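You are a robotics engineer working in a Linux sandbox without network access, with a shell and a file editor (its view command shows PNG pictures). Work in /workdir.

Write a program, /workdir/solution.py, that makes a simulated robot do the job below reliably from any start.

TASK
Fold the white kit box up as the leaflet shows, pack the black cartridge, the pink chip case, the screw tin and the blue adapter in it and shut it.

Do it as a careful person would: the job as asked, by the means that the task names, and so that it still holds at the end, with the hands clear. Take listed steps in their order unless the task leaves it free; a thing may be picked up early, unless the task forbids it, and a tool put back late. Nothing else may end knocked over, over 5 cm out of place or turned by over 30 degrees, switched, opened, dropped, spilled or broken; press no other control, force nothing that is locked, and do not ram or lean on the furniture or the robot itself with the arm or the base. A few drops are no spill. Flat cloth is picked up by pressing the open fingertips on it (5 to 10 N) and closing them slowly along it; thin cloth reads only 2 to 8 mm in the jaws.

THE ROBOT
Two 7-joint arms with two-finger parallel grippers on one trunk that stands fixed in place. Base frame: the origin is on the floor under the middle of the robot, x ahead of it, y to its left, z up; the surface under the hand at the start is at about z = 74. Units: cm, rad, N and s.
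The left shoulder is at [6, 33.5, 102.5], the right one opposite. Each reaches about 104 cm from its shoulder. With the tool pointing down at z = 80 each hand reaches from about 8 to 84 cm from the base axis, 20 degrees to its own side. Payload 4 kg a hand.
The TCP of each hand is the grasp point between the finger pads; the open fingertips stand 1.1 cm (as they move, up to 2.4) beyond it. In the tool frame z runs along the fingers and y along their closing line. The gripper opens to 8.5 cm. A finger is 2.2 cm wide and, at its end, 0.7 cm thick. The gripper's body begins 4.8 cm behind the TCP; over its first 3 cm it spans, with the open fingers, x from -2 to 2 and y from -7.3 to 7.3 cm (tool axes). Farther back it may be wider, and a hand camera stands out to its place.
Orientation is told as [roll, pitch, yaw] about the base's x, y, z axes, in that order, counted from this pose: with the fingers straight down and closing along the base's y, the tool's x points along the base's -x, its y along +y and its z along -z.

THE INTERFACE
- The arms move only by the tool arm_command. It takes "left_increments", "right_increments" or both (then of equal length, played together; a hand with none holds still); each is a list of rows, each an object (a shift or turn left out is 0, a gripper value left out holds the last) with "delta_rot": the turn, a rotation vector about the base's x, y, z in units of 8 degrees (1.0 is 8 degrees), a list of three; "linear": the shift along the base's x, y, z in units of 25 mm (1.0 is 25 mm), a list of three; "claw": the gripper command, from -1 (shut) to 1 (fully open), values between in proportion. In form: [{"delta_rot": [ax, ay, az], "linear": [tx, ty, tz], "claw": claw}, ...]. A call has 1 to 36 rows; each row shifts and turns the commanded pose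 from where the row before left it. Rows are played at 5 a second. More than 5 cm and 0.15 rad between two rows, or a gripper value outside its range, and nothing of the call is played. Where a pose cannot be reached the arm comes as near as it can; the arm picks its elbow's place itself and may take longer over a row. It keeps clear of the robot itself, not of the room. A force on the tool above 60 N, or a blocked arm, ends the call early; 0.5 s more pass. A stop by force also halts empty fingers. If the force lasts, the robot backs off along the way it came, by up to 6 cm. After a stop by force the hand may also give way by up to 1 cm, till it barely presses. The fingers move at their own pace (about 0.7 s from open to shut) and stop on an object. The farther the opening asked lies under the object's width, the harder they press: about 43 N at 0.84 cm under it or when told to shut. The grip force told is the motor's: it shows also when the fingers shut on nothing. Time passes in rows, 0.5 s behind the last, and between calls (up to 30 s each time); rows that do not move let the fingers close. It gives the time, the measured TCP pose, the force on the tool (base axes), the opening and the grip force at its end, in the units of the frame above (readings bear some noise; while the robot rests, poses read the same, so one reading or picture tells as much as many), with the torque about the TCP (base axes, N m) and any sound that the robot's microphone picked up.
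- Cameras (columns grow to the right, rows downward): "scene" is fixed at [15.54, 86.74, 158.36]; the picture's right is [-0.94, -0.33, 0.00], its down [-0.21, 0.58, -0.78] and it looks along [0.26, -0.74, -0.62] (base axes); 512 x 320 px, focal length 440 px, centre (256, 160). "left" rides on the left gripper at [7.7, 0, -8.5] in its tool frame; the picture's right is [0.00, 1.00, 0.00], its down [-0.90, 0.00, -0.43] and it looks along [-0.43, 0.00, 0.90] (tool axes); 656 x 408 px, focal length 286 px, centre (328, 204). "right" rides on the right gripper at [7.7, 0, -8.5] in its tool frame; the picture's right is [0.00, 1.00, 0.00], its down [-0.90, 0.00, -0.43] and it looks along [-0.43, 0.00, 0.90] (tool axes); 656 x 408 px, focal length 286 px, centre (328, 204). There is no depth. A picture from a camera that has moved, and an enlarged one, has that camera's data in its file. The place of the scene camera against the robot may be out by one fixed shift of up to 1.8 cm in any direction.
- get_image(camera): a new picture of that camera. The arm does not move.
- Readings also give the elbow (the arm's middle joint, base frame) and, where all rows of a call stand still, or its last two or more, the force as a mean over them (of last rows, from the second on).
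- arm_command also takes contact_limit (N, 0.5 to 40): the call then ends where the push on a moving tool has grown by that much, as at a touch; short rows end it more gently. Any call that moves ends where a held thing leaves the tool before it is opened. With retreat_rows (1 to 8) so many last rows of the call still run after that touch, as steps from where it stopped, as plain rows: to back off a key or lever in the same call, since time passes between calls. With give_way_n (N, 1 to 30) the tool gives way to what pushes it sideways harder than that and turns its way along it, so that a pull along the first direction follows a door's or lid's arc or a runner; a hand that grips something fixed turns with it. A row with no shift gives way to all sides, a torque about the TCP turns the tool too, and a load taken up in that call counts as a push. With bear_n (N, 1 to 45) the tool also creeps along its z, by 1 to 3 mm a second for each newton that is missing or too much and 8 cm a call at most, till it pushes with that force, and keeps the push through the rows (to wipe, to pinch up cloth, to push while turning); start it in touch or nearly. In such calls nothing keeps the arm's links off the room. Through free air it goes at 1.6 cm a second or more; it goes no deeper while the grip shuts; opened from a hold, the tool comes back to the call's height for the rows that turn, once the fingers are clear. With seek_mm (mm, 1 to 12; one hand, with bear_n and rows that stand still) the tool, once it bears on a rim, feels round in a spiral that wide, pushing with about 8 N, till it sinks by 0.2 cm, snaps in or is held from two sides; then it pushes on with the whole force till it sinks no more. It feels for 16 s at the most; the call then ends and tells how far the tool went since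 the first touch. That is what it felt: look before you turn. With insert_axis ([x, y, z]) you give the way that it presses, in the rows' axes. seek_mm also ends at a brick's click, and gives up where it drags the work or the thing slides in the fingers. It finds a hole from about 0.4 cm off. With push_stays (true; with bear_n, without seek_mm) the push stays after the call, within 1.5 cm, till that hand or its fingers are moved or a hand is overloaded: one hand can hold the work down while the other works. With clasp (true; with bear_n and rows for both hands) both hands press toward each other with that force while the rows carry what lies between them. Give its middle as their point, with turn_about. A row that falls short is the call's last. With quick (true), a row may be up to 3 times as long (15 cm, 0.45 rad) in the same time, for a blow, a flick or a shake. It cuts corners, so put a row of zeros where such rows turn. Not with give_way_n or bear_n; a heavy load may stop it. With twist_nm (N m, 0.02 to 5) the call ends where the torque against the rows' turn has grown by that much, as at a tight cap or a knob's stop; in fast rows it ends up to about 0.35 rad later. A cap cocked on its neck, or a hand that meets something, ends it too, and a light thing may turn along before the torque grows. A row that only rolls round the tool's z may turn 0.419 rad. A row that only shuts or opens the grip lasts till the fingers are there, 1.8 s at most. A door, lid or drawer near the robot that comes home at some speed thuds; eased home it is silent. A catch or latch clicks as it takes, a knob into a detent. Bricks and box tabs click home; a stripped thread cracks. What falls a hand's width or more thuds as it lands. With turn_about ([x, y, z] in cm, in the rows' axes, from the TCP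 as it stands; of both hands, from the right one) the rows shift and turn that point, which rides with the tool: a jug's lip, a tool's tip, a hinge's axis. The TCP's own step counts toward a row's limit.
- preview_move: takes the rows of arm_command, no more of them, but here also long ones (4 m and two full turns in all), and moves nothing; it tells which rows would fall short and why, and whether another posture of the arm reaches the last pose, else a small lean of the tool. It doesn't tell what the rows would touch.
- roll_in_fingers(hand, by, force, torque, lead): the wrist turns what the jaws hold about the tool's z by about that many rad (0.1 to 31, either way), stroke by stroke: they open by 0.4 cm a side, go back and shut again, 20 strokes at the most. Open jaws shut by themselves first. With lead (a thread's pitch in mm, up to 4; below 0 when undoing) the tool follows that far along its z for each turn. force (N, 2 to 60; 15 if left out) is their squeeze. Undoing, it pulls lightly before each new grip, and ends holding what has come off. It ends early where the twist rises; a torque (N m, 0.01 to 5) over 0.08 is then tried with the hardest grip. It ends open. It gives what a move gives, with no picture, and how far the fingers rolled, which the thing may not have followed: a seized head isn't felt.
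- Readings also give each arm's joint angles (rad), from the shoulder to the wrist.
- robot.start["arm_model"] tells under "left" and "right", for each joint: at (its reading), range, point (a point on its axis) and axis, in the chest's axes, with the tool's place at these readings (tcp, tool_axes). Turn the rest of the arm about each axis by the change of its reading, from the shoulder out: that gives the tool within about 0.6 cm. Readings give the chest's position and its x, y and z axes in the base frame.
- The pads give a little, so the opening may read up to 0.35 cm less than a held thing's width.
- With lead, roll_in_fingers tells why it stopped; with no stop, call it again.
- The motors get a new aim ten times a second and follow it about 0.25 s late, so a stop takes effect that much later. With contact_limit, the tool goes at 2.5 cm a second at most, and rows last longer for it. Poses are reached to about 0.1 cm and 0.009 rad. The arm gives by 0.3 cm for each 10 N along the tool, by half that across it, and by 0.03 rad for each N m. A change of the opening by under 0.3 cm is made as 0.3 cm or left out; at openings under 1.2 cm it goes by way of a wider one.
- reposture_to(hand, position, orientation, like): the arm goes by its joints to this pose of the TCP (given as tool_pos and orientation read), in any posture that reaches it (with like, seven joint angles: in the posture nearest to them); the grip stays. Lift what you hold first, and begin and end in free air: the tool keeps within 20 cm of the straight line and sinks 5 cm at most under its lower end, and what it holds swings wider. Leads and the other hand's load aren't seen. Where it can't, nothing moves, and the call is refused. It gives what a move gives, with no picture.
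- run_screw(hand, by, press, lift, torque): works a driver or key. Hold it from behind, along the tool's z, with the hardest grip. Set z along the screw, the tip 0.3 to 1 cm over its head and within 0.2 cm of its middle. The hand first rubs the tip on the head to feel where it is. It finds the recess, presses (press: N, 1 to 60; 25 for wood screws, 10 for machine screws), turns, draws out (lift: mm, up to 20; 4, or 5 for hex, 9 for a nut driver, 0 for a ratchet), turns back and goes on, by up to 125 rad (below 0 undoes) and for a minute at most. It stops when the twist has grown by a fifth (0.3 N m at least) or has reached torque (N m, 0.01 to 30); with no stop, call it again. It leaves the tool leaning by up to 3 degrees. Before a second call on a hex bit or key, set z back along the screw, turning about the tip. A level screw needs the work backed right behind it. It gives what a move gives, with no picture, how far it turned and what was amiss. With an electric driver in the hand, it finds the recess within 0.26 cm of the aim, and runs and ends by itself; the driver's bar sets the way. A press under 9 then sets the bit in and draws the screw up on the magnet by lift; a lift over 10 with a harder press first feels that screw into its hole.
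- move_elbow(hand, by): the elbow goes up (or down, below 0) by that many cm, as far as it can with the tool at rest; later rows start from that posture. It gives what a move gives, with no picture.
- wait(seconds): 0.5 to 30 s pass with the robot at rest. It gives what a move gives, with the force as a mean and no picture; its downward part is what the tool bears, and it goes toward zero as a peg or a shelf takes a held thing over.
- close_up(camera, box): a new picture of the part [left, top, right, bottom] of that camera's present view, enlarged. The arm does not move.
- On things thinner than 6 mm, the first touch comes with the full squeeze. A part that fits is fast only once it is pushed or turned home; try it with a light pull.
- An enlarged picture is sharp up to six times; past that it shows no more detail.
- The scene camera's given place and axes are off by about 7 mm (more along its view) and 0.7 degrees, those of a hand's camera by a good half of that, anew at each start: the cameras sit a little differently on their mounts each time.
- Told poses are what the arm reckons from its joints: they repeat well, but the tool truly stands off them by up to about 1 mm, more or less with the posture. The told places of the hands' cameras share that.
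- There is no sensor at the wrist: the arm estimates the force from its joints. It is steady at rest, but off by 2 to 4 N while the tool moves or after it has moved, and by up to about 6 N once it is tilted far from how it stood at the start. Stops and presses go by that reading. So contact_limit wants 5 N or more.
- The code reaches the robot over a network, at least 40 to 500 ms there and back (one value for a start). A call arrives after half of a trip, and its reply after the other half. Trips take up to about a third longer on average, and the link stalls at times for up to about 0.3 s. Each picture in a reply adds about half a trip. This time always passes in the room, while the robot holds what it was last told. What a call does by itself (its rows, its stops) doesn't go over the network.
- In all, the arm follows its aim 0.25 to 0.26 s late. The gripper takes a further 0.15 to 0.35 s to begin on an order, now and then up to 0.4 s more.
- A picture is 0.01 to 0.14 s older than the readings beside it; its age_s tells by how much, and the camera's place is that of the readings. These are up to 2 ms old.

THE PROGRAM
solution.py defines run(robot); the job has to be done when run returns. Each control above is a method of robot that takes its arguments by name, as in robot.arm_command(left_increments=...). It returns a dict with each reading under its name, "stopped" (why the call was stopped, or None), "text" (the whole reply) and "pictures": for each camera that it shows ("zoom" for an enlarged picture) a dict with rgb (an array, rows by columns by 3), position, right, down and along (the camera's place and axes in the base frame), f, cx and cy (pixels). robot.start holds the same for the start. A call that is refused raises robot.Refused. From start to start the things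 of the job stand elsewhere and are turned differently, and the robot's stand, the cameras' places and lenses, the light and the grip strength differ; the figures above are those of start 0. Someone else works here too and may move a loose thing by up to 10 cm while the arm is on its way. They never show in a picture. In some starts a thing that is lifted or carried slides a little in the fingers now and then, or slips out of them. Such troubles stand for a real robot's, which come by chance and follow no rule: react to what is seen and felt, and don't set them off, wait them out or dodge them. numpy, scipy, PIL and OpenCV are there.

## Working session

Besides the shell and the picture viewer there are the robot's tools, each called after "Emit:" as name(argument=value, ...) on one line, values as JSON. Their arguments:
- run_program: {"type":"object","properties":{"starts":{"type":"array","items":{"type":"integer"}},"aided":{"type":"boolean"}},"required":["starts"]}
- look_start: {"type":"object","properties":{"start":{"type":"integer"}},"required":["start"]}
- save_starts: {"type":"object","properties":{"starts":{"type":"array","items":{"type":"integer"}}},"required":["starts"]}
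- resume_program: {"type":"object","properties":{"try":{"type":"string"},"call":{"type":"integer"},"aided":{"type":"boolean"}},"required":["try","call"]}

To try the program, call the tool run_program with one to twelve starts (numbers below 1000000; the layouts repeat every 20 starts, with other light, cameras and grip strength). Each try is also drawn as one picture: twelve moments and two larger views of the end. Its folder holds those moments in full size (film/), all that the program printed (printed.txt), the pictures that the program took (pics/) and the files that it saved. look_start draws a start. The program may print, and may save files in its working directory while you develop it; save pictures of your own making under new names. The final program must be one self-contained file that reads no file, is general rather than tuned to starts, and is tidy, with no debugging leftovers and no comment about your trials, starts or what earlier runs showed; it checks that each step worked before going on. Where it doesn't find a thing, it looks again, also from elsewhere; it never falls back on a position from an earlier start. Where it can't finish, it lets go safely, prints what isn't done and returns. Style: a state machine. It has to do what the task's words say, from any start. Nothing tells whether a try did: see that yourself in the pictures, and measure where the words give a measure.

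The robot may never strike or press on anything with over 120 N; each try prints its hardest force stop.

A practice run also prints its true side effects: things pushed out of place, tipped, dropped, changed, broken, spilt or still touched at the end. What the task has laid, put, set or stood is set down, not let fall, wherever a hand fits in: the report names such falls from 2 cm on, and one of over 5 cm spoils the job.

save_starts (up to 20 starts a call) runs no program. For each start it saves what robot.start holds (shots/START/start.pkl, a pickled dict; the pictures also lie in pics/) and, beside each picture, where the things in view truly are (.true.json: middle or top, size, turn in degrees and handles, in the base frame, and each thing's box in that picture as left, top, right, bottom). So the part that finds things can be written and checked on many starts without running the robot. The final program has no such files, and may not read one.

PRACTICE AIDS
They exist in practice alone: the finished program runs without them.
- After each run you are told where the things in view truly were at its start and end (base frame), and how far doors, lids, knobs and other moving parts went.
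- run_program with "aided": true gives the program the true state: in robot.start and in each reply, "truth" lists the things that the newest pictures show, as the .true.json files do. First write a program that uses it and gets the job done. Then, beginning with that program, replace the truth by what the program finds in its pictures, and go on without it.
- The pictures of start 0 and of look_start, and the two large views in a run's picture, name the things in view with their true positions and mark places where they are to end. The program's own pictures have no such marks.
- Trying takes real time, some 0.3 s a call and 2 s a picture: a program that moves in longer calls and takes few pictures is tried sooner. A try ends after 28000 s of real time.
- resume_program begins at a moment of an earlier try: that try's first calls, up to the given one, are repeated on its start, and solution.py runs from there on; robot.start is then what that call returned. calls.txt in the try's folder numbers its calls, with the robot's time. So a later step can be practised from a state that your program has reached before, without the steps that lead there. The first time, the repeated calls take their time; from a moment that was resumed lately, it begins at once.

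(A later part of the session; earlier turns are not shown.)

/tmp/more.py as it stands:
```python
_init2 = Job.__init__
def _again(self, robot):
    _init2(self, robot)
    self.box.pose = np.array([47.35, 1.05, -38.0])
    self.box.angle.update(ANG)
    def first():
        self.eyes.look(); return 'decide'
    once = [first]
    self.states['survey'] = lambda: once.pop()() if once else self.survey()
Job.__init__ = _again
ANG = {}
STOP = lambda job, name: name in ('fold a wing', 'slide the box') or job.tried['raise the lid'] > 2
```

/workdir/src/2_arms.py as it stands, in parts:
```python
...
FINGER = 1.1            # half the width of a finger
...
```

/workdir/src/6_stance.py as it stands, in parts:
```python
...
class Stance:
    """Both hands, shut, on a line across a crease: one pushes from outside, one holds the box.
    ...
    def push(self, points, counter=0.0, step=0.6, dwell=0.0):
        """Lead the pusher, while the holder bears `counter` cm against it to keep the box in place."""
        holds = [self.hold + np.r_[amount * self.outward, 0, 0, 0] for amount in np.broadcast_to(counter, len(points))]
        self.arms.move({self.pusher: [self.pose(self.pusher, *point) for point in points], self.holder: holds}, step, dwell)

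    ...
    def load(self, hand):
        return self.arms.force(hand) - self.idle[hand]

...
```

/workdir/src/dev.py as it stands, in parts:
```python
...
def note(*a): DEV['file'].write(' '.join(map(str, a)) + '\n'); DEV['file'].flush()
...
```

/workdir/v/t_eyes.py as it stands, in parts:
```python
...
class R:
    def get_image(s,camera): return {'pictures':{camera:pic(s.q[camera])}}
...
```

```bash
cd /workdir; grep -n "reposture" runs/090_start1039/calls.txt runs/090_start113/calls.txt | cut -c1-200; sed -n 1,14p runs/090_start1039/log.txt | cut -c1-200; awk '/== fold ears/{f=1} f' runs/090_start1039/log.txt | cut -c1-250 | head -130
```

```text
runs/090_start1039/calls.txt:14:14 38.1 s reposture_to
runs/090_start113/calls.txt:14:14 39.3 s reposture_to
== survey None #0 t=0
#1 L[36.0 20.0 23.98|-1 -1 0|j7 153] R[35.9 -20.0 23.96|-1 -1 0|j7 117]  box(39.9 -13.1 0.1 y-8) black(59.0 5.6 0.9 y-51) pink(50.0 11.2 1.0 y144) screw(32.8 -34.4 1.0 y-92) blue(50.9 -36.3 0.8 y73)
#4 L[60.0 16.0 23.92|-1 -0 0|j7 158] R[59.9 -16.0 23.94|-2 -0 -1|j7 137] 
#7 L[48.1 22.0 23.99|-1 -2 -2|j7 -88] R[48.0 -21.9 24.01|-2 -0 -2|j7 -120] 
#8 L[48.1 22.0 23.97|-1 -2 -2|j7 -88] R[48.0 -22.0 24.01|-2 -0 -2|j7 -120] 
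#11 L[56.1 19.9 24.05|1 -0 -1|j7 -8] R[56.0 -20.0 23.92|-2 -1 0|j7 -47] 
   ~survey #13 10.3s q0.85 box(40.0 -13.3 -8.1) black(59.0 5.5 129) pink(50.0 11.0 145) screw(32.9 -34.6 -0) blue(51.0 -36.5 74) sight bl,pi,sc,bl,
== fold a side left #14 t=38
#15 L[0.1 15.0 11.91|-1 -2 0|j7 -100] R[0.1 -0.6 11.98|-2 -1 -0|j7 -147] 
   ~look #17 0.4s q0.77 box(39.8 -13.3 -8.1) sight bl,
#18 L[0.1 15.1 4.94|-1 -1 -1] R[0.1 -0.5 5.45|-3 -1 -1] 
#19 L[0.2 15.1 0.90|-1 -1 -0] R[0.1 -0.6 1.34|-3 -1 -0] 
#20 L[0.1 15.0 -0.00|-1 -1 8] R[0.1 -0.6 0.64|-8 -5 34] 
   ~look #22 0.3s q0.86 box(39.7 -13.2 -8.1) sight 
== fold ears right #64 t=143
#65 L[0.2 0.6 11.99|-1 -2 -0|j7 -129] R[-0.0 -12.8 12.13|-1 -1 -0|j7 -115] 
   ~look #67 0.5s q0.79 box(43.0 -14.9 3.8) sight sc,bl,
#68 L[0.2 0.5 5.35|-1 -3 -1] R[-0.0 -12.9 10.11|-2 -1 1|j7 -117] 
#69 L[0.2 0.6 1.33|-1 -2 -0] R[0.0 -12.8 6.11|-2 -1 -0] 
#70 L[0.3 0.4 0.72|-5 4 16] 
   ~look #72 0.3s q0.78 box(42.9 -15.0 4.0) sight sc,
#73 L[0.3 0.4 0.71|-5 4 22] R[-10.4 -11.9 1.93|-3 1 -1] 
#74 L[0.3 0.4 0.71|-5 4 22] R[-4.8 -5.6 1.39|-2 -0 -0]  SR=80 fr=146
#75 L[0.3 0.4 0.71|-5 4 22] R[-11.0 -6.6 7.99|-1 0 -2]  fr=81
#76 L[0.3 0.4 0.70|-5 4 22] R[10.4 -12.0 1.95|-2 0 -1] 
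#77 L[0.3 0.4 0.70|-5 4 22] R[4.8 -5.7 1.43|-1 0 1]  br=146
#78 L[0.4 0.4 0.70|-5 3 22] R[11.1 -6.6 8.02|-1 0 -1]  br=81
#79 L[0.3 0.6 11.95|-0 -1 -0|j7 -104] R[11.1 -6.7 12.05|-2 -0 -2|j7 -112] 
#80 L[0.4 0.4 15.02|-1 -1 -1|w8.52 0N|j7 -132] R[-0.0 -13.0 15.03|-1 0 0|w8.52 0N|j7 -113] 
   ~look #82 4.9s q0.76 box(43.0 -15.1 3.9) SR=79/78 fr=83/81 br=82/81 sight sc,bl,
== fold ears left #82 t=181
#83 L[0.2 12.7 11.96|-0 -2 0|j7 -120] R[-0.1 -0.7 12.04|-2 -1 -0|j7 -132] 
   ~look #85 0.5s q0.75 box(43.0 -15.2 4.0) sight bl,
#86 L[0.2 12.8 9.97|-0 -2 -0] R[-0.0 -0.6 5.33|-3 -0 -1] 
#87 L[0.2 12.7 6.00|0 -2 -0] R[0.0 -0.6 1.35|-2 -1 -2] 
#88 R[0.0 -0.7 0.63|-6 -3 24] 
   ~look #90 0.3s q0.73 box(42.9 -15.2 4.0) sight 
#91 L[-10.1 12.0 1.81|-1 -2 1] R[0.1 -0.6 0.64|-6 -3 20] 
#92 L[-4.5 5.7 1.33|-1 -2 0] R[0.1 -0.6 0.64|-5 -3 20]  SL=80 fl=145
#93 L[-10.8 6.6 7.87|-2 -2 -1] R[0.1 -0.6 0.64|-6 -2 20]  fl=80
#94 L[10.6 12.0 1.89|1 -1 -1] R[0.1 -0.6 0.64|-5 -2 20] 
#95 L[5.0 5.7 1.27|-1 -0 -0] R[0.1 -0.6 0.64|-6 -2 20]  bl=145
#96 L[11.2 6.6 7.85|-2 -1 -0] R[0.1 -0.6 0.64|-5 -2 20]  bl=80
#97 L[11.2 6.6 11.93|-1 -1 0|j7 -115] R[0.0 -0.6 12.01|-2 -1 -2|j7 -108] 
#98 L[0.2 12.9 14.95|-0 -2 -1|w8.52 0N|j7 -121] R[0.0 -0.6 15.05|-2 -1 -0|w8.52 0N|j7 -133] 
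   ~look #100 5.3s q0.76 box(43.0 -15.2 4.1) fl=81/80 bl=82/80 sight bl,
== roll the front wall None #100 t=220
#101 L[-4.8 21.9 12.16|-1 0 -1|j7 99] R[2.7 -22.8 12.21|-1 0 -2|j7 -31] 
#102 L[-18.4 -0.0 11.97|-1 -1 0|j7 87] R[4.6 -0.1 12.05|-1 -1 -1|j7 -54] 
   ~look #104 0.4s q0.82 box(43.1 -15.1 4.0) sight sc,bl,
#105 L[-18.4 -0.0 4.96|1 -1 0] R[4.6 -0.0 5.54|-3 1 -1] 
#106 L[-18.4 -0.0 0.94|-1 -2 -1] R[4.5 -0.1 1.45|-2 -1 -1] 
#107 L[-18.4 -0.0 -0.01|-1 2 7] R[4.6 -0.1 0.48|-6 -4 25] 
   ~look #109 0.3s q0.62 box(43.2 -15.0 4.0) sight 
#110 L[-18.1 -0.1 -0.02|-0 -2 -0] R[4.4 -0.1 0.47|-8 -4 29] 
#111 L[-17.6 -0.2 0.02|-11 0 0] R[4.4 -0.1 0.46|-0 -4 26] 
#112 L[-17.5 -0.2 0.01|-22 2 7] R[4.5 -0.1 0.46|6 -3 24] 
#113 L[-16.4 -0.2 3.68|-11 0 3] R[4.6 -0.1 0.46|3 -2 25]  F=10 T=16 I=14
#114 L[-16.3 -0.2 3.76|-11 2 4]  T=20
#115 L[-16.0 -0.2 3.82|-11 1 3]  F=5 T=29
#116 L[-18.5 -0.1 -0.01|-1 -1 0] R[4.6 -0.1 0.47|-4 -4 28]  F=0 T=9 I=-0
#117 L[-17.4 -0.2 0.01|-12 2 2] R[4.6 -0.1 0.46|2 -3 25] 
#118 L[-15.3 -0.2 2.52|-5 -2 0] R[4.6 -0.1 0.46|3 -3 25]  F=6 T=42 I=13
#119 L[-12.8 -0.2 3.89|-6 -1 0] R[4.6 -0.1 0.46|1 -2 25]  F=15 T=63
#120 L[-10.4 -0.1 5.60|-5 -0 0] R[4.6 -0.1 0.46|-0 -3 26]  F=44 T=65 I=9
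#121 L[-6.2 -0.2 5.71|-2 0 4] R[4.6 -0.1 0.49|-4 -3 27]  fl=100 fr=100 F=88 T=61
#122 L[-5.7 -0.2 5.51|-3 0 5] R[4.6 -0.1 0.49|-4 -4 27]  fl=106 fr=107 F=92
#123 L[-5.6 -0.2 5.16|-1 4 14] R[4.6 -0.1 0.49|-4 -3 27]  SL=82 SR=82 I=16
#124 L[-3.2 -0.7 4.53|-10 6 38] R[4.6 -0.1 0.49|-5 -4 27]  SL=84 SR=84 T=50 I=49
#125 L[-3.5 -0.1 0.63|4 -2 -0] R[4.7 -0.1 0.51|-14 -5 37]  SL=87 SR=87 fl=89 fr=89 F=88 T=62 I=89
#126 L[-4.4 -0.0 0.56|3 -1 -3] R[4.9 -0.1 0.46|-17 -5 38]  I=105 box(43.5 -14.9 0.1 y4)
#127 L[-5.2 -0.1 0.71|3 -0 -2] R[5.1 0.0 0.47|-18 -3 37]  F=90 I=117
#128 L[-5.2 -0.0 0.72|10 -2 -2] R[5.3 0.1 0.48|-19 -3 37] 
#129 L[-5.2 -0.0 0.77|18 -2 -3] R[5.5 0.1 0.48|-19 -2 38] 
#130 L[-5.3 0.0 0.80|25 -3 -3] R[5.7 0.1 0.48|-19 -2 38] 
#131 L[-4.0 -0.2 0.90|-0 -1 1] R[5.7 0.2 0.46|6 1 31]  F=88 T=56 I=105
#132 L[-5.3 -0.1 0.70|7 -1 -4] R[5.7 0.1 0.46|-12 -2 36]  F=91 T=58 I=121
#133 L[-5.3 -0.0 0.76|16 -3 -4] R[5.7 0.1 0.47|-16 -1 37] 
#134 L[-5.3 0.0 0.77|23 -3 -5] R[5.7 0.2 0.48|-19 -2 38] 
#135 L[-5.5 0.2 0.86|28 -1 -4] R[6.0 0.2 0.49|-19 -2 37] 
#136 L[-4.0 -0.2 0.82|0 -2 -1] R[5.9 0.2 0.46|7 1 30]  F=88 T=52 I=104
#137 L[-5.5 -0.1 0.79|9 -4 -1] R[5.9 0.2 0.50|-11 -1 34]  F=91 T=58 I=121 B=2 box(43.2 -14.7 0.4 y3 t2)
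#138 L[-5.5 -0.1 0.86|18 -4 -0] R[5.9 0.2 0.51|-16 -2 36] 
#139 L[-5.6 -0.0 0.86|24 -4 -1] R[6.0 0.3 0.48|-18 -2 36] 
#140 L[-5.8 0.2 0.78|29 -1 -1] R[6.1 0.3 0.49|-19 -2 37] 
#141 L[-4.0 -0.2 0.79|0 -2 -0] R[6.0 0.3 0.43|7 1 30]  F=87 T=49 I=101 box(42.9 -14.6 0.1 y3)
#142 L[-6.7 -0.2 5.39|0 -1 -0] R[5.6 0.2 0.45|4 3 22]  SL=84 SR=83 fl=80 fr=81 F=42 T=34 I=71
#143 L[-6.7 -0.2 3.75|1 -0 0] R[5.6 0.2 0.45|3 3 23]  box(42.5 -14.6 0.1 y2)
#144 L[-6.7 -0.2 7.95|-1 0 -1] R[5.5 0.2 0.44|7 2 22] 
#145 L[-6.6 -0.2 12.01|-0 1 -0|j7 100] R[4.5 -0.0 12.11|-3 -1 -2|j7 -43]  box(41.9 -14.8 0.1 y2)
#146 L[-18.9 -0.2 14.92|-1 -1 -2|w8.48 0N|j7 87] R[4.5 -0.1 15.09|-1 -1 -1|w8.52 0N|j7 -53] 
   ~look #148 11.1s q0.83 box(42.0 -15.0 2.6) SR=84/83 fr=79/81 F=42/42 T=44/34 I=61/71 blue(50.9 -36.3 75) sight sc,bl,
== roll the front wall None #148 t=315
#149 L[-18.6 0.0 11.94|-1 -1 -1|j7 87] R[4.7 0.0 12.07|-2 -2 0|j7 -56] 
   ~look #151 0.4s q0.80 box(42.0 -15.0 2.7) sight sc,bl,
#152 L[-18.7 0.1 4.88|-1 -0 -1] R[4.6 0.0 5.51|-2 -1 -0] 
#153 L[-18.7 0.0 0.92|-0 -2 -0] R[4.6 0.1 1.49|-2 -1 -0] 
#154 L[-18.7 0.0 -0.00|-1 1 10] R[4.6 0.1 0.50|-6 -5 24] 
   ~look #156 0.3s q0.50 box(42.0 -14.8 2.7) sight 
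#157 L[-8.7 -0.1 3.75|-4 1 -2] R[4.6 -0.0 0.50|-4 -5 28]  SL=81 SR=81 fl=93 fr=93 F=90
#158 L[-8.1 -0.3 4.77|-14 -1 -0] R[4.9 -0.0 0.51|-0 -4 28]  fl=112 fr=113 F=93 T=30 I=63 box(42.2 -14.8 0.4 y3 t2)
#159 L[-7.0 -0.3 5.11|-12 -1 0] R[5.2 0.0 0.55|1 -3 28]  SL=74 SR=74 fl=149 fr=149 F=101 T=26 I=56 B=4 box(42.5 -14.8 0.6 y3 t4)
#160 L[-7.1 -0.3 4.23|-14 -1 1] R[5.2 0.1 0.46|2 -3 25]  SL=72 SR=72 F=103 I=55 box(42.6 -14.8 0.1 y3)
#161 L[-2.8 -0.2 3.73|-1 8 27] R[5.6 0.1 0.46|6 -2 23]  SL=43 SR=43 fl=169 fr=169 F=126 T=54 I=41 B=2 box(43.0 -14.8 0.1 y4)
#162 L[-2.5 -0.2 3.53|12 10 40] R[5.6 0.0 0.47|-5 -4 36]  SL=33 SR=33 fl=166 fr=166 F=130 T=51
#163 L[-2.9 -0.3 3.49|17 6 39] R[5.6 0.0 0.47|-9 -4 37]  SL=29 SR=29 fl=164 fr=164 T=53
#164 L[-3.5 -0.5 3.47|19 3 37] R[5.6 0.0 0.48|-13 -4 38]  I=38
#165 L[-3.2 -0.5 3.47|-2 -0 2] R[5.7 -0.1 0.56|-2 -1 3]  SL=16 SR=16 fl=150 fr=150 F=134 T=40 I=48   ! ['stopped in row 7 (left hand): the force on the tool passed its limit at 62 N (the readings are from after the stop); the commanded pose is now th
!!  a move was stopped (stopped in row 7 (left hand): the force on the tool passed its limit at 62 N (the readings are from after the stop); the commanded pose is now the measured one)
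== survey None #165 t=355
#166 L[-3.3 -0.6 23.80|-3 -2 -1|j7 108] R[5.6 -0.0 23.89|-3 2 -2|j7 -42]  SL=8 SR=8 fl=97 fr=97 F=81 T=38 I=60
#167 L[-4.1 47.1 23.76|-0 -2 -0|j7 175] R[-6.9 -16.8 23.86|-0 -0 -1|j7 108] 
#170 L[19.9 42.0 23.98|-1 -2 -1|j7 161] R[17.3 -13.9 23.82|-3 -1 -1|j7 140] 
#173 L[8.3 48.5 24.03|-1 -1 -2|j7 -82] R[5.0 -19.4 23.85|0 -1 -1|j7 -97] 
#174 L[8.3 48.5 24.02|-0 -1 -2|j7 -82] R[5.0 -19.4 23.84|0 -0 -1|j7 -97] 
#177 L[16.3 46.1 24.03|0 -1 2|j7 -1] R[13.1 -17.7 23.89|-0 -0 0|j7 -22] 
   ~survey #179 32.6s q0.79 box(42.9 -15.1 4.7) SL=8/8 SR=10/8 fl=96/97 fr=96/97 bl=79/80 F=81/81 T=42/38 I=53/60 sight bl,pi,sc,bl,
== fold a side left #179 t=381
#180 L[0.1 15.0 12.05|-1 -1 -1|j7 -127] R[-0.1 -0.5 11.84|-1 -2 0|j7 -125] 
   ~look #182 0.4s q0.73 box(42.9 -15.1 4.7) sight bl,
#183 L[0.2 15.0 5.10|-2 -0 -0] R[-0.0 -0.4 5.20|-3 -2 -1] 
#184 L[0.2 15.0 1.07|-1 -0 -1] R[-0.0 -0.4 1.20|-3 -0 0] 
#185 L[0.2 15.0 -0.01|-1 0 7] R[0.0 -0.4 0.62|-8 -2 37]  I=64
   ~look #187 0.3s q0.73 box(42.8 -15.1 4.5) sight 
#188 L[0.2 14.6 -0.00|-0 -0 -1] R[0.1 -0.3 0.63|-7 -2 30] 
#189 L[0.1 14.2 0.01|-2 12 3] R[0.1 -0.3 0.63|-7 -8 30] 
#190 L[0.1 14.2 0.02|-5 24 11] R[0.2 -0.1 0.62|-6 -13 28] 
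#191 L[0.3 13.9 1.61|0 25 -10] R[0.3 -0.4 1.07|-8 -15 38]  box(43.1 -15.1 0.7 y4 t4)
#192 L[0.1 15.2 0.02|-2 -2 -0] R[0.2 -0.5 0.62|-5 -3 28]  fr=96 box(43.0 -15.1 0.1 y5)
#193 L[0.3 12.7 1.95|-1 37 -12] R[0.5 -1.4 1.14|-8 -23 41]  F=79 I=65 box(43.3 -16.2 0.8 y5 t4)
#194 L[-0.0 8.7 0.77|-1 -1 -0] R[0.6 -1.0 0.69|-3 -1 0]  box(43.9 -20.6 0.1 y7)   ! ['stopped in row 12 (right hand): the force on the tool passed its limit at 60 N (the readings are from after the stop); the commanded pose is now the measured one']
!!  a move was stopped (stopped in row 12 (right hand): the force on the tool passed its limit at 60 N (the readings are from after the stop); the commanded pose is now the measured one)
== survey left #194 t=440
#195 L[-0.0 8.8 23.75|-2 -1 -1|j7 -135] R[0.6 -1.0 23.97|-3 -0 -1|j7 -97] 
#196 L[-3.2 37.5 24.05|-1 -1 -1|j7 128] R[-6.6 -6.4 23.93|-2 1 0|j7 71] 
#197 L[-4.7 29.5 24.12|-0 -0 -2|j7 146] R[-6.8 1.7 23.92|-1 -1 -2|j7 88] 
#200 L[18.9 23.7 24.09|-2 -2 -2|j7 157] R[17.4 3.8 23.82|-1 -1 -1|j7 131] 
#203 L[8.0 36.6 24.15|-2 -2 -1|j7 -78] R[4.6 -7.2 23.95|-1 1 -1|j7 -115] 
#204 L[7.5 30.5 24.07|-1 -0 0|j7 -85] R[5.0 -1.2 23.91|-1 -1 -0|j7 -124] 
#207 L[15.4 28.0 24.18|-0 -1 -0|j7 -7] R[13.2 0.1 23.99|-1 -0 -0|j7 -46] 
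   ~survey #209 35.4s q0.80 box(43.9 -20.8 7.2) I=56/66 sight bl,pi,sc,bl,
== fold a side left #209 t=471
#210 L[-0.1 15.1 12.10|-1 -1 -1|j7 -111] R[0.0 -0.7 11.97|-1 0 -2|j7 -116] 
   ~look #212 0.4s q0.74 box(43.8 -20.7 7.0) sight 
```

View /workdir/runs/090_start1039/film.png

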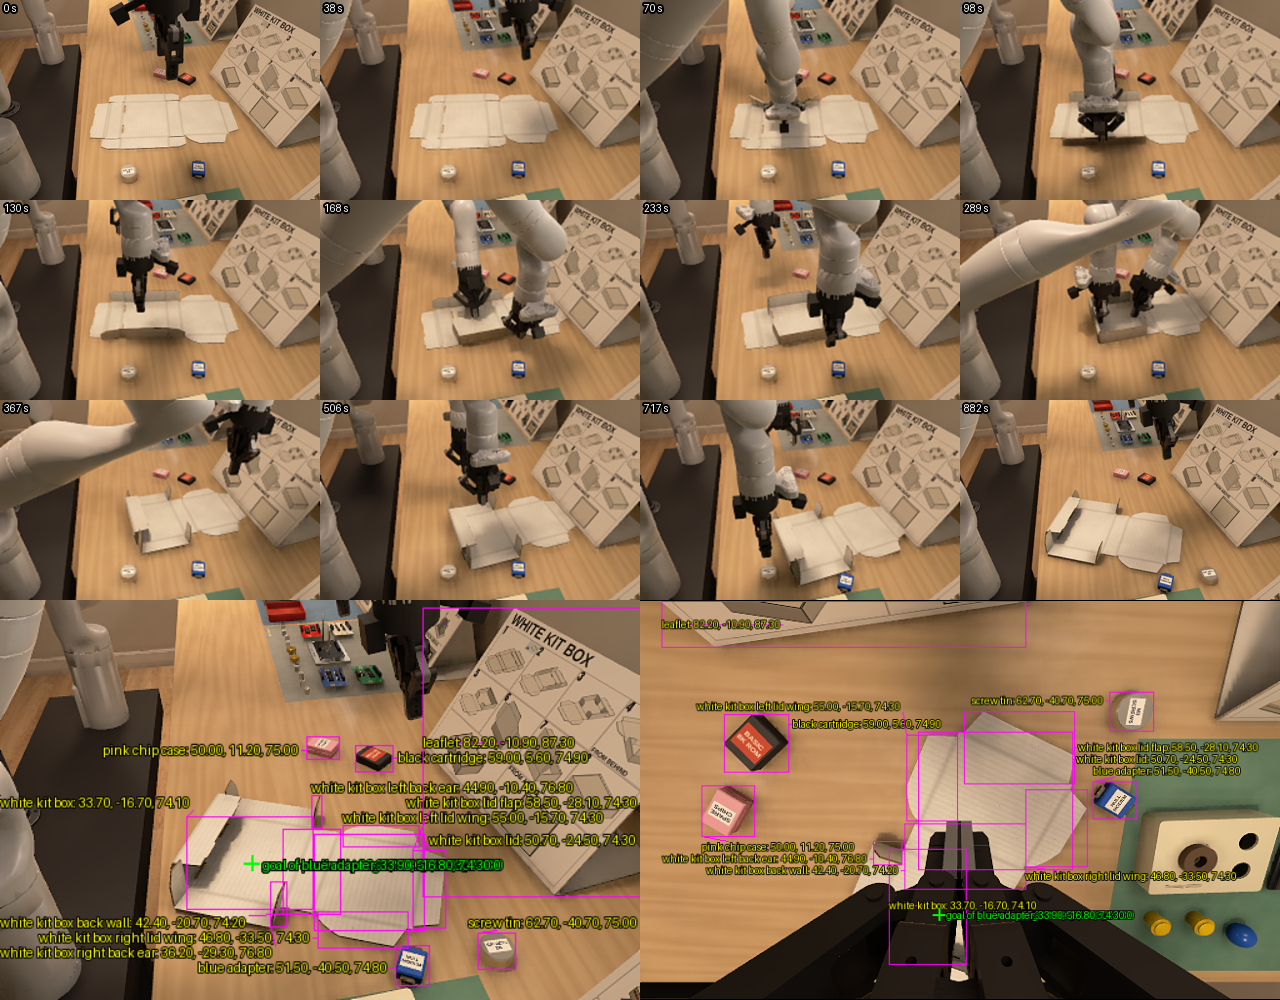

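```bash
cd /workdir; for r in 090_start95 090_start113 090_start106; do echo $r; awk '/== roll the front/{f=1} f&&/^== /&&!/roll the front/{exit} f' runs/$r/log.txt | cut -c1-200 | sed -n 9,40p; done
```

```text
090_start95
#100 L[4.6 -0.1 0.61|-2 8 26] R[-18.2 -0.1 -0.01|0 -0 1] 
#101 L[4.6 -0.1 0.60|3 7 26] R[-17.6 -0.1 -0.00|-11 0 3] 
#102 L[4.7 -0.1 0.59|9 5 23] R[-17.5 -0.1 0.02|-24 0 17] 
#103 L[4.9 -0.2 0.62|7 4 22] R[-16.4 -0.3 3.57|-8 -1 3]  F=12 T=13 I=12 box(41.9 -2.5 0.1 y25)
#104 R[-16.3 -0.3 3.67|-9 -1 3] 
#105 R[-16.2 -0.2 3.69|-9 -1 4]  F=8 T=20 I=14
#106 R[-16.0 -0.2 3.64|-8 -1 4]  F=4 T=28
#107 L[4.9 -0.2 0.63|1 5 26] R[-18.7 -0.2 -0.01|2 -2 2]  F=0 T=9 I=0
#108 L[4.9 -0.2 0.62|6 4 24] R[-17.2 -0.1 -0.02|-6 -1 3] 
#109 L[4.9 -0.2 0.62|7 4 23] R[-15.6 -0.2 2.50|-7 -0 4]  T=39 I=14
#110 L[4.9 -0.3 0.62|6 4 23] R[-12.8 -0.1 3.86|-2 0 2]  F=10 T=65 I=13
#111 L[4.9 -0.3 0.62|4 4 23] R[-10.5 -0.1 5.48|-2 -1 2]  F=37 T=70 I=10
#112 L[4.9 -0.3 0.63|1 5 26] R[-6.4 -0.1 5.65|0 -0 6]  fl=93 fr=94 F=78 T=72
#113 L[4.9 -0.3 0.63|1 5 26] R[-5.9 -0.1 5.44|1 -0 7]  fl=100 fr=102 F=83
#114 L[4.9 -0.3 0.63|1 5 26] R[-5.9 -0.1 4.60|0 -2 11]  SL=88 SR=88 fl=97 fr=98 F=81 T=90
#115 L[4.9 -0.3 0.63|-0 5 24] R[-3.0 -0.0 2.13|4 -1 6]  SL=91 SR=91 fl=93 fr=93 F=91 T=98 I=38
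#116 L[4.9 -0.3 0.59|-5 7 34] R[-3.7 -0.1 1.07|7 -2 8]  fl=90 fr=90 I=56
#117 L[4.9 -0.3 0.59|-9 7 35] R[-3.9 -0.1 1.03|17 -0 3]  F=88 T=97 I=61
#118 L[4.9 -0.3 0.60|-13 8 35] R[-4.1 -0.1 1.22|25 -1 2]  T=94 I=66
#119 L[5.0 -0.5 0.62|-16 6 34] R[-4.7 -0.1 1.38|26 -3 13]  T=82 I=84
#120 L[5.1 -0.5 0.62|-17 5 33] R[-4.8 -0.1 1.41|32 -4 15]  T=79 I=88
#121 L[5.2 -0.5 0.64|-17 4 33] R[-5.1 -0.1 1.43|37 -3 18]  T=74 I=97
#122 L[5.2 -0.6 0.60|-0 3 30] R[-4.3 -0.1 0.79|3 -2 2]  I=86
#123 L[5.2 -0.5 0.62|-11 3 32] R[-5.2 -0.1 0.94|17 -2 0]  T=70 I=104
#124 L[5.2 -0.6 0.63|-14 4 32] R[-5.6 -0.1 0.92|22 -1 3]  T=73 I=107
#125 L[5.2 -0.6 0.63|-17 4 33] R[-5.8 -0.1 0.94|31 -2 -1]  box(41.5 -2.8 0.1 y24)
#126 L[5.3 -0.7 0.61|-17 2 32] R[-6.2 -0.0 0.94|30 -3 -1]  box(41.0 -3.0 0.1 y24)
#127 L[5.3 -0.7 0.59|2 0 28] R[-4.4 -0.1 0.69|1 -1 1]  T=79 I=100
#128 L[5.3 -0.7 0.61|-10 1 30] R[-6.2 -0.0 0.69|8 -0 1] 
#129 L[5.3 -0.7 0.62|-14 2 31] R[-6.3 -0.1 0.83|18 -1 0] 
#130 L[5.4 -0.7 0.61|-16 1 31] R[-6.3 -0.1 0.93|26 -0 -2]    ! ['heard: click, click']
#131 L[5.4 -0.7 0.59|-17 1 31] R[-6.7 -0.0 0.87|30 -0 -2]  box(40.6 -3.2 0.2 y24 t1)
090_start113
#101 L[-18.1 -0.1 0.06|-0 -2 -0] R[4.7 0.0 0.68|-6 -7 30] 
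#102 L[-18.1 -0.1 -0.04|1 -4 1] R[4.7 0.0 0.68|-6 -6 30] 
#103 L[-17.6 -0.1 -0.04|-13 -2 6] R[4.7 0.1 0.67|1 -4 27] 
#104 L[-17.5 -0.1 -0.02|-27 -0 16] R[4.7 0.0 0.65|8 -2 25]  box(49.6 -6.2 0.1 y-9)
#105 L[-16.4 -0.0 3.48|-10 -1 1] R[4.9 0.1 0.67|5 -2 25]  F=9 T=15 I=14
#106 L[-16.2 -0.0 3.49|-10 1 2]  F=7 T=20
#107 L[-16.0 -0.0 3.55|-9 0 2]  F=3 T=29
#108 L[-18.4 -0.0 -0.04|0 -2 4] R[4.9 0.1 0.69|-1 -2 26]  F=0 T=10 I=0
#109 L[-17.2 -0.0 -0.05|-11 -3 5] R[4.9 0.1 0.67|5 -1 25] 
#110 L[-15.4 -0.1 2.30|-5 -5 2] R[4.9 0.1 0.67|5 -1 25]  F=2 T=40 I=13
#111 L[-12.8 -0.0 3.71|-5 -3 -1] R[4.9 0.1 0.68|3 -1 25]  F=13 T=64
#112 L[-10.4 0.0 5.41|-5 -4 2] R[4.9 0.1 0.68|2 -2 26]  F=41 T=68 I=10
#113 L[-6.2 0.0 5.52|-2 -1 5] R[4.9 0.1 0.68|-1 -2 26]  fl=99 fr=98 F=84
#114 L[-5.7 0.0 5.33|-1 -1 6] R[4.9 0.1 0.68|-1 -2 26]  SL=81 fl=106 fr=105 F=89
#115 L[-5.6 0.0 4.67|1 -1 10] R[4.9 0.1 0.68|-1 -2 26]  SL=87 SR=87 T=80
#116 L[-2.8 0.0 2.12|2 -2 7] R[4.9 0.1 0.68|-3 -3 27]  SL=90 SR=90 fl=92 fr=92 F=91 T=98 I=35
#117 L[-3.6 0.0 0.88|6 -3 6] R[5.0 0.1 0.70|-12 -6 38]  fl=90 fr=90 I=57
#118 L[-3.9 0.0 0.88|15 -4 3] R[5.0 0.2 0.71|-15 -6 39]  F=88 T=96 I=62
#119 L[-4.0 0.2 1.04|25 -5 -1] R[5.1 0.2 0.70|-19 -6 39]  I=64
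#120 L[-4.5 0.2 1.20|27 -4 5] R[5.4 0.3 0.71|-20 -5 37]  T=83 I=82
#121 L[-4.8 0.2 1.22|31 -4 9] R[5.6 0.4 0.72|-19 -3 37]  T=75 I=96
#122 L[-5.4 0.3 1.03|27 -3 10] R[5.8 0.5 0.69|-20 -3 37]  T=77 I=103
#123 L[-4.3 0.1 0.64|1 -2 -2] R[5.8 0.5 0.66|4 4 30]  T=80 I=98   ! ['heard: click, click']
#124 L[-6.8 0.1 5.22|1 -2 -2] R[5.7 0.4 0.66|3 4 24] 
#125 L[-6.7 0.0 4.53|-3 1 17] R[5.7 0.4 0.66|3 4 24]  F=91 T=87 I=92
#126 L[-6.8 0.1 7.84|2 -0 -4] R[5.6 0.4 0.66|8 4 23] 
#127 L[-6.8 0.0 11.96|1 -3 -2|j7 126] R[4.6 -0.1 12.08|-0 1 -1|j7 -53]  box(48.9 -6.3 0.1 y-10)
#128 L[-18.5 0.0 14.95|1 0 -1|w8.51 0N|j7 116] R[4.7 -0.2 15.00|-1 0 -1|w8.51 0N|j7 -66] 
   ~look #130 10.4s q0.89 box(48.9 -6.4 -9.7) SL=90/90 SR=90/90 fl=90/90 fr=90/90 F=89/89 T=88/87 I=91/92 sight bl,bl,
090_start106
#101 L[4.5 0.0 0.58|4 3 29] R[-18.2 0.0 -0.01|-3 1 1] 
#102 L[4.5 0.0 0.57|10 3 31] R[-17.6 0.0 0.04|-11 -0 1] 
#103 L[4.4 -0.0 0.57|17 2 32] R[-17.6 0.0 0.03|-24 3 11] 
#104 L[4.4 -0.0 0.59|12 2 31] R[-16.5 0.0 3.80|-12 1 3]  F=10 T=16 I=14
#105 R[-16.4 0.0 3.79|-11 1 4]  F=7 T=24
#106 R[-16.2 -0.0 3.84|-9 1 4]  F=4 T=30
#107 L[4.4 -0.0 0.60|4 3 29] R[-18.7 0.1 0.04|1 -0 -0]  F=0 T=10 I=-0
#108 L[4.4 -0.0 0.59|9 2 30] R[-17.6 0.1 0.02|-10 1 1] 
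#109 L[4.4 -0.0 0.59|9 2 30] R[-15.7 -0.0 2.67|-7 -0 4]  T=42 I=14
#110 L[4.4 -0.0 0.59|9 2 30] R[-13.0 0.0 3.91|-4 0 1]  F=10 T=70 I=12
#111 L[4.4 -0.0 0.59|6 3 29] R[-10.6 0.1 5.56|-4 -0 2]  F=39 T=73 I=9
#112 L[4.4 -0.1 0.60|4 3 28] R[-6.4 0.0 5.67|-3 0 6]  fl=98 fr=99 F=82 T=70
#113 L[4.4 -0.1 0.60|4 3 28] R[-5.9 0.0 5.46|0 1 8]  SL=81 fl=104 fr=106 F=87
#114 L[4.4 -0.1 0.60|4 3 28] R[-5.8 0.0 4.71|1 1 10]  SL=87 SR=87 T=83
#115 L[4.4 -0.1 0.60|2 3 28] R[-3.0 -0.0 2.20|0 0 7]  SL=90 SR=90 fl=93 fr=92 F=91 T=98 I=32
#116 L[4.4 -0.1 0.60|-4 5 38] R[-3.9 0.1 0.87|3 0 6]  fl=90 fr=90 I=56
#117 L[4.4 -0.1 0.61|-10 6 38] R[-4.2 0.1 0.90|10 -1 2]  F=88 T=96 I=61
#118 L[4.4 -0.1 0.61|-15 5 36] R[-4.3 0.1 0.94|17 -2 -1] 
#119 L[4.6 -0.1 0.61|-18 5 35] R[-4.7 0.1 1.11|21 0 4]  T=83 I=82
#120 L[4.7 -0.2 0.62|-19 4 34] R[-5.1 0.1 1.13|24 2 8]  T=75 I=95
#121 L[5.0 -0.3 0.63|-19 3 34] R[-5.8 0.0 0.97|25 -2 7]  I=104
#122 L[5.0 -0.4 0.56|8 1 40] R[-4.3 0.2 0.83|1 -0 1]  T=80 I=99   ! ['heard: click, click']
#123 L[4.9 -0.4 0.58|6 -0 31] R[-6.9 0.2 5.40|-2 2 0] 
#124 L[4.9 -0.4 0.58|6 -1 30] R[-6.8 0.1 4.57|-0 3 15]  T=86 I=93
#125 L[4.9 -0.3 0.57|9 -1 31] R[-6.9 0.2 7.94|0 0 2] 
#126 L[4.5 0.1 11.99|-3 1 0|j7 -144] R[-6.9 0.2 11.93|-0 -1 0|j7 -98]  box(41.7 5.7 0.1 y105)
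#127 L[4.6 0.1 15.02|-1 -1 0|w8.53 0N|j7 -159] R[-18.6 0.2 14.93|0 -1 1|w8.53 0N|j7 -86] 
   ~look #129 10.2s q0.83 box(41.7 5.8 105.7) SL=90/90 SR=90/90 fl=90/90 fr=90/90 F=89/89 T=88/86 I=91/93 sight bl,
```

```bash
cd /workdir; cat > v/fw.py <<'E'
"""front wall step: F/T/I after each call of the first attempt"""
import sys,glob,pickle,numpy as np
for d in sorted(sum([glob.glob('/workdir/runs/'+g) for g in sys.argv[1:]],[])):
    try: L=pickle.load(open(d+'/log.pkl','rb'))
    except Exception: continue
    T={}; rows=[]; on=False
    for e in L:
        if e['what'].startswith('eyes.'): continue
        T.update({t['name'].replace('white kit box','').strip():t for t in e.get('truth') or []})
        if e['state']=='roll the front wall' and e['what']=='arm_command' and 'wall top' in T:
            rows.append((e['call'],[T[k]['now'] for k in('front wall','wall top','inner wall')],e['text'].count('click')))
    k=[i for i,r in enumerate(rows) if r[1][0]>80]
    if not k: print(d[-14:],'-'); continue
    k=k[0]
    print(d.split('/')[-1].ljust(13),' '.join('%.0f/%.0f/%.0f'%tuple(r[1])+'*'*r[2] for r in rows[max(k-6,0):k+12]))
E
python3 v/fw.py '071_*' '078_*' '081_*' '089_*' '090_*'
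```

```text
071_start60   -0/36/14 10/64/12 36/69/10 75/74/9 79/74/9 77/91/11 91/99/36 90/98/57 88/97/61 88/95/64 88/83/82 89/77/92 90/76/105 89/80/98** 89/80/98 91/86/93 89/86/92 89/86/92
071_start62   0/9/0 0/9/0 -0/40/14 10/66/13 36/74/10 78/73/8 83/73/9 82/90/8 91/98/35 90/98/57 88/97/61 88/89/73 89/77/91 89/72/101 90/77/104 89/81/98** 89/81/98 91/87/92
071_start63   0/10/-0 -0/10/-0 -0/36/14 11/63/12 38/68/9 79/70/8 83/71/9 81/88/11 91/98/36 90/98/57 88/97/61 88/95/64 88/79/88 89/73/99 90/76/104 89/80/99** 89/80/99 91/87/92
071_start64   0/10/-0 0/11/-0 -0/38/14 10/65/12 36/70/9 77/73/8 82/73/9 80/90/10 91/99/35 90/98/57 88/97/61 88/94/64 88/78/90 89/75/95 90/79/101 89/80/99** 89/80/99 91/87/92
071_start67   -0/7/-0 -0/7/-0 -0/35/17 9/64/16 36/70/13 78/69/12 83/69/12 81/84/14 91/98/32 90/98/57 88/97/61 88/95/64 88/83/82 88/79/88 89/71/102 90/70/107 90/72/108 90/72/108
071_start68   2/32/15 0/11/-0 0/11/-0 -0/41/14 10/67/13 37/73/9 80/71/8 85/71/8 85/84/10 91/98/32 90/98/56 88/97/61 88/95/64 88/82/83 89/75/95 90/70/108 89/80/98** 89/81/98
071_start70   1/34/16 -0/12/2 -0/12/2 0/40/16 12/64/14 40/68/12 84/65/11 88/65/11 88/79/13 91/98/34 90/98/57 88/96/62 88/94/64 88/82/83 89/76/94 90/77/103 89/81/98** 89/81/98
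071_start71   -0/30/15 8/67/12 33/72/10 74/76/9 78/76/9 75/93/10 91/98/36 90/98/57 88/97/61 88/94/64 88/81/85 89/77/92 89/71/103 90/70/108 90/71/109 90/72/109 90/72/108 90/72/108
071_start75   0/10/-0 -0/10/-0 -0/38/14 8/68/13 35/73/9 75/74/8 81/74/9 78/91/10 91/99/33 90/98/56 88/97/61 88/93/67 88/80/87 89/73/99 90/77/104 89/81/98** 89/81/98 91/87/92
071_start76   0/13/0 -0/13/0 -0/40/13 8/69/12 35/74/9 78/74/8 83/74/8 81/88/10 91/98/35 90/98/56 88/97/61 88/93/67 88/80/88 89/71/102 90/78/102 89/81/98** 89/81/98 91/86/93
071_start77   -0/8/-0 -0/8/-0 -0/38/14 11/64/12 38/69/9 78/71/9 82/72/9 81/88/10 91/98/36 90/98/57 88/97/61 88/94/65 88/82/84 89/75/96 90/78/102 89/80/98** 89/80/98 91/87/92
071_start78   -0/9/-0 -0/9/-0 -0/38/14 10/66/11 37/70/10 78/71/8 83/72/9 80/89/10 91/99/35 90/98/56 88/97/61 88/95/63 88/94/65 88/87/76 89/76/94 88/78/79 89/74/98 90/76/105
078_start60   0/11/-0 -0/11/-0 -0/38/14 11/65/12 38/69/9 80/70/8 83/71/9 82/88/9 91/98/35 90/98/57 88/97/61 88/95/63 88/84/80 89/74/96 90/78/103 89/80/98** 89/80/98 91/86/93
078_start61   0/11/0 -0/11/0 -0/40/14 8/68/13 35/74/11 77/74/8 82/74/9 79/90/10 91/99/34 90/98/56 88/97/61 88/92/67 88/79/88 89/71/103 90/78/102 89/80/98** 89/80/98 91/87/92
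078_start62   0/10/-0 0/10/-0 -0/37/14 9/68/12 35/73/9 77/74/8 81/74/9 80/90/10 91/98/36 90/98/56 88/97/61 88/84/81 89/75/96 90/76/104 90/79/102 89/81/98** 89/81/98 91/88/91
078_start63   3/29/15 0/10/-0 -0/10/-0 -0/37/14 12/62/12 39/67/10 81/69/8 85/71/9 84/88/8 91/99/37 90/98/57 88/97/61 88/86/77 88/83/82 89/75/94 90/77/104 89/80/99** 89/80/99
078_start65   -0/8/-0 -0/8/-0 -0/37/15 10/66/12 36/72/9 77/74/9 82/74/9 80/92/9 91/99/36 90/98/56 88/97/61 88/85/79 88/78/90 90/70/108 90/77/103 89/80/98** 89/80/98 91/88/91
078_start66   2/33/14 -0/12/0 -0/12/0 -0/43/14 10/68/11 39/73/9 81/70/8 86/70/8 86/83/10 91/98/33 90/98/56 88/97/61 88/95/63 88/82/84 89/73/99 90/79/102 89/80/99** 89/80/99
078_start67   0/9/-1 -0/8/-1 -0/38/14 9/67/13 35/73/9 76/73/9 80/73/9 78/90/11 91/98/33 90/98/57 88/97/61 88/95/64 88/81/86 89/77/92 89/71/102 90/70/106 90/72/109 90/72/108
078_start68   0/10/-0 -0/10/-0 -0/40/15 10/66/14 38/71/11 79/69/10 85/69/10 84/82/13 91/98/30 90/98/56 88/97/61 88/96/62 88/85/79 89/75/96 90/75/106 89/81/98** 89/81/98 91/85/94
078_start69   3/29/15 -0/10/0 -0/10/0 -0/41/14 9/68/12 38/73/9 82/71/8 87/71/8 87/83/10 91/98/34 90/98/56 88/97/61 88/95/63 88/80/87 89/74/98 90/78/103 89/81/98** 89/81/98
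078_start70   -0/8/-0 -0/8/-0 -0/38/14 11/64/12 37/69/10 78/70/9 84/70/9 82/87/10 91/98/36 90/98/57 88/96/61 88/94/65 88/80/87 89/75/95 90/78/103 89/80/98** 89/80/98 91/87/92
081_start64   0/9/1 0/9/1 -0/36/16 11/63/14 38/67/12 79/70/10 84/70/11 82/86/11 91/98/36 90/98/57 88/97/61 88/94/66 89/77/91 90/78/102 90/79/101 89/80/98** 89/80/98 91/86/93
081_start71   -0/36/13 8/68/12 34/73/10 74/76/9 79/76/9 77/93/10 91/98/37 90/98/57 88/97/61 88/85/79 89/75/96 90/77/104 90/79/101 89/80/99** 89/80/99 91/87/92 89/88/92 89/88/92
081_start72   5/26/15 -0/7/-0 -0/7/-0 2/39/18 12/61/17 41/65/14 84/62/13 89/62/13 89/75/15 90/96/38 90/98/58 88/97/61 88/95/63 88/85/79 88/80/87 90/70/108 89/80/98** 89/80/98
081_start73   -0/9/-0 -0/9/-0 -0/38/14 10/64/12 38/69/10 79/71/9 84/71/9 82/87/10 91/98/36 90/98/57 88/97/61 88/95/63 88/82/84 89/75/95 89/79/100
081_start74   0/11/2 -0/11/2 0/35/15 11/61/14 38/65/12 79/67/11 84/67/12 82/84/14 91/98/35 90/98/57 88/96/61 88/94/65 88/85/78 88/83/82 88/79/89 88/79/79 89/73/99 90/73/108
081_start75   -0/35/16 8/65/15 34/71/13 75/73/12 80/74/12 79/88/13 91/98/36 90/98/56 88/97/61 88/92/67 89/76/94 89/71/102 90/76/104 89/81/98** 89/81/98 91/87/92 89/88/91 89/88/91
081_start76   0/10/-0 -0/10/-0 -0/32/14 8/69/12 33/76/9 76/76/8 80/76/9 78/92/9 91/98/35 90/98/56 88/97/61 88/93/66 88/80/87 89/72/102 90/75/105 89/80/98** 89/80/98 91/86/93
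081_start77   -0/12/0 -0/12/0 -0/38/13 10/65/12 37/69/9 78/71/9 82/72/9 80/90/10 91/99/37 90/99/56 88/97/61 88/93/66 89/77/91 89/73/99 90/75/105 89/80/99** 89/80/99 91/87/92
081_start78   0/12/-0 -0/12/-0 -0/38/13 10/66/12 36/71/9 77/72/8 82/72/9 80/90/10 91/99/35 90/99/56 88/97/61 88/95/64 88/94/65 88/93/67 88/85/79 88/85/74 89/73/98 90/76/105
081_start79   4/29/15 -0/10/-0 -0/9/-0 2/42/13 12/66/12 41/69/9 83/67/8 88/67/8 87/81/11 91/98/30 91/98/56 88/97/61 88/96/62 88/94/65 89/77/92 90/70/108 89/80/98** 89/80/98
089_start110  0/13/0 -0/13/0 -0/37/13 10/66/12 36/73/9 78/72/8 83/72/9 82/88/10 91/99/34 90/98/56 88/97/61 88/93/66 88/80/87 89/73/98 90/78/102 89/80/98** 89/80/98 91/87/92
089_start111  0/11/-0 -0/11/-0 -0/36/14 8/69/12 34/74/10 75/75/8 80/75/9 78/91/10 91/98/34 90/98/56 88/97/61 88/94/66 89/77/92 89/72/101 90/77/104 89/81/98** 89/81/98 91/87/92
089_start113  0/11/0 0/11/0 0/36/13 11/63/12 37/67/10 78/70/8 83/70/9 81/88/11 91/98/33 90/98/57 88/97/61 88/96/62 88/94/65 88/82/83 89/76/94 88/77/86 89/71/102 90/72/108
089_start115  0/9/-0 -0/8/-0 1/38/14 13/62/12 39/66/9 80/69/8 85/69/9 82/88/9 91/99/37 90/98/57 88/97/61 88/94/66 88/83/82 89/76/93 90/76/104 89/80/98** 89/80/98 91/87/92
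089_start117  2/32/15 0/11/-0 -0/11/-0 1/40/13 12/64/12 39/67/9 81/69/8 85/70/9 84/85/10 91/98/35 90/98/56 88/97/61 88/94/65 89/77/91 89/71/104 90/76/104 89/80/99** 89/80/99
089_start118  0/8/0 -0/8/0 -0/38/14 11/65/13 37/70/9 79/72/8 84/72/9 82/88/9 91/99/36 90/98/56 88/97/61 88/95/64 88/94/65 88/87/76 88/80/87 88/81/77 89/75/96 90/70/109
089_start72   3/30/16 0/10/2 -0/11/2 0/39/16 12/62/16 41/66/12 83/65/12 88/65/12 88/78/13 91/98/37 90/98/57 88/97/61 88/94/65 88/78/90 90/75/105 90/78/103 89/80/98** 89/80/98
089_start74   2/33/15 0/11/-0 -0/11/-0 1/40/12 13/62/12 40/66/10 80/67/8 86/67/9 84/85/11 91/98/34 90/98/57 88/97/61 88/94/64 88/93/67 88/84/80 88/80/86 88/81/75 89/77/92
090_start1039 5/29/14 0/9/-0 -0/9/-0 6/42/13 15/63/12 44/65/9 88/61/8 92/61/8 92/62/16 92/50/49 88/62/89 89/61/105 90/62/117 90/62/117 90/62/117 90/62/118 88/56/105 91/58/121
090_start106  4/30/14 0/10/-0 -0/10/-0 -0/42/14 10/70/12 39/73/9 82/70/8 87/70/8 87/83/10 91/98/32 90/98/56 88/96/61 88/96/62 88/83/82 89/75/95 90/76/104 89/80/99** 89/80/99
090_start113  3/29/15 0/10/0 -0/10/0 2/40/13 13/64/12 41/68/10 84/67/8 89/67/8 89/80/10 91/98/35 90/98/57 88/96/62 88/95/64 88/83/82 89/75/96 90/77/103 89/80/98** 89/80/98
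090_start95   0/9/0 -0/9/0 -0/39/14 10/65/13 37/70/10 78/72/8 83/72/9 81/90/9 91/98/38 90/98/56 88/97/61 88/94/66 88/82/84 88/79/88 89/74/97 88/75/86 89/70/104 90/73/107
```

```bash
cd /workdir; cat v/resm.py; grep -l "== roll the front wall" runs/*/log.txt | while read f; do n=$(grep -c "== roll the front wall" $f); [ $n -gt 1 ] && echo $f $n; done; cat v/span.py | head -30
```

```text
"""resm.py more.py 'STATE' RUN...: dev solution that resumes any of these runs at the first STATE (or RUN:CALL); prints the calls"""
import sys,pickle,subprocess,os,re,numpy as np
f=lambda d:{k:np.round(v,4).tolist() for k,v in d.items()}
S=[]
for run in sys.argv[3:]:
    if ':' in run: run,call=run.split(':'); call=int(call)
    else: call=int(re.search(r'== '+sys.argv[2]+r'.*#(\d+)',open(f'/workdir/runs/{run}/log.txt').read()).group(1))
    L=pickle.load(open(f'/workdir/runs/{run}/log.pkl','rb'))
    e=[e for e in L if e['what'].startswith('eyes.') and e['call']>=call][0]
    r=[x for x in L if 'left_tool_pos' in x and x['call']<=call][-1]
    S.append(dict(key=list(r['left_tool_pos'])+list(r['right_tool_pos']),pose=np.round(e['pose'],3).tolist(),angle=f(e['angle']),parts=f(e['parts']),mounts=f(e['mounts']),wood=f(e['wood']),front=float([x for x in L if x['what']=='eyes.look'][0]['pose'][0]-19)))
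    print(run,call)
src=f'''
_init = Job.__init__
def _resumed(self, robot):
    _init(self, robot)
    r = self.arms.reading
    e = min({S}, key=lambda e: length(np.r_[r['left_tool_pos'], r['right_tool_pos']] - e['key']))
    self.box.pose = np.array(e['pose']); self.box.angle = e['angle']
    self.parts.update({{k: np.array(v) for k, v in e['parts'].items()}})
    for h, m in e['mounts'].items(): self.eyes.mounts[h][:] = m
    self.eyes.wood.update(e['wood'])
    t = self.eyes.table; t.front = e['front']; t.taken = lambda p: np.zeros(p.shape[:-1], bool)
    first = [globals().get('FIRST', 'decide')]
    self.states['survey'] = lambda: first.pop() if first and first[0] != 'survey' else self.survey()
Job.__init__ = _resumed
'''+open(sys.argv[1]).read()
open('/tmp/extra.py','w').write(src); subprocess.run(['/workdir/build','dev','/tmp/extra.py'],env=dict(os.environ,V='0'))
runs/046_start1/log.txt 4
runs/046_start14/log.txt 4
runs/047_start1/log.txt 4
runs/048_start1/log.txt 2
runs/049_start1/log.txt 2
runs/053_start26/log.txt 4
runs/053_start33/log.txt 2
runs/053_start39/log.txt 2
runs/054_start26/log.txt 2
runs/055_start26/log.txt 2
runs/059_start26/log.txt 2
runs/063_start41/log.txt 4
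runs/063_start45/log.txt 3
runs/063_start49/log.txt 4
runs/063_start53/log.txt 3
runs/063_start54/log.txt 3
runs/063_start59/log.txt 3
runs/064_start45/log.txt 2
runs/065_start26/log.txt 2
runs/090_start1039/log.txt 2
import sys,glob,pickle,numpy as np
from scipy.spatial.transform import Rotation
D=np.diag([-1.,1,-1])
def tip(e,h):
    ax=Rotation.from_euler('xyz',e[h+'_orientation']).as_matrix()@D
    return np.array(e[h+'_tool_pos'])+ax[:,2]*2.4-[0,0,74]
R=[]
for d in sorted(sum([glob.glob('/workdir/runs/'+g) for g in sys.argv[1:]],[])):
    try: L=pickle.load(open(d+'/log.pkl','rb'))
    except Exception: continue
    T={}; prev=None
    for e in L:
        for t in e.get('truth') or []: T[t['name'].replace('white kit box ','')]=t
        if e.get('state')=='roll the front wall' and e['what']=='arm_command':
            v=tuple(int(round(T[k]['now'])) if k in T else -99 for k in ('front wall','wall top','inner wall'))
            a,b=tip(e,'left'),tip(e,'right'); span=np.linalg.norm((a-b)[:2]); z=max(a[2],b[2])
            if max(v)>8 and prev:
                R.append((prev[0]-span,z-prev[1],v,d.split('/')[-1],prev[0])); break
            prev=span,min(a[2],b[2])
for r in sorted(R): print('%.2f z%.2f %s %s %.2f'%r)
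```

```bash
cd /workdir; cat > /tmp/m1.py <<'E'
STOP = lambda job, name: DEV.setdefault('seen', []).append(name) or DEV['seen'].count('roll the front wall') > 1 or name not in ('survey', 'decide', 'roll the front wall')
def _lock(self):
    def draw(points, counter, step, dwell):
        self.push([(along - 2 * FINGER, z, -lean) for along, z, lean in points], -counter, step, dwell)
    self.push([(5.0, 5.2)], step=0.5)
    note('press')
    for z in (4.9, 4.6, 4.3): draw([(7.2, z, 0)], 0, 0.5, 0.4)
    r = DEV['job'].eyes.robot
    r.get_image(camera='left'); r.get_image(camera='right')
    note('draw back')
    for a in (7.35, 7.5, 7.65, 7.8, 8.0): draw([(a, 4.3, 0)], 0, 0.5, 0.4)
    note('go on')
    for p in [(7.2, 4.45, 0), (6, 4.4, 0), (4.7, 4.4, 0), (4.3, 3.2, 0), (4.4, 2.0, 0)]: draw([p], 0.1, 0.6, 0.2)
    raise SystemExit
Stance.lock_front_wall = _lock
E
python3 v/resm.py /tmp/m1.py 'roll the front wall' 090_start1039
```

```text
090_start1039 100
```

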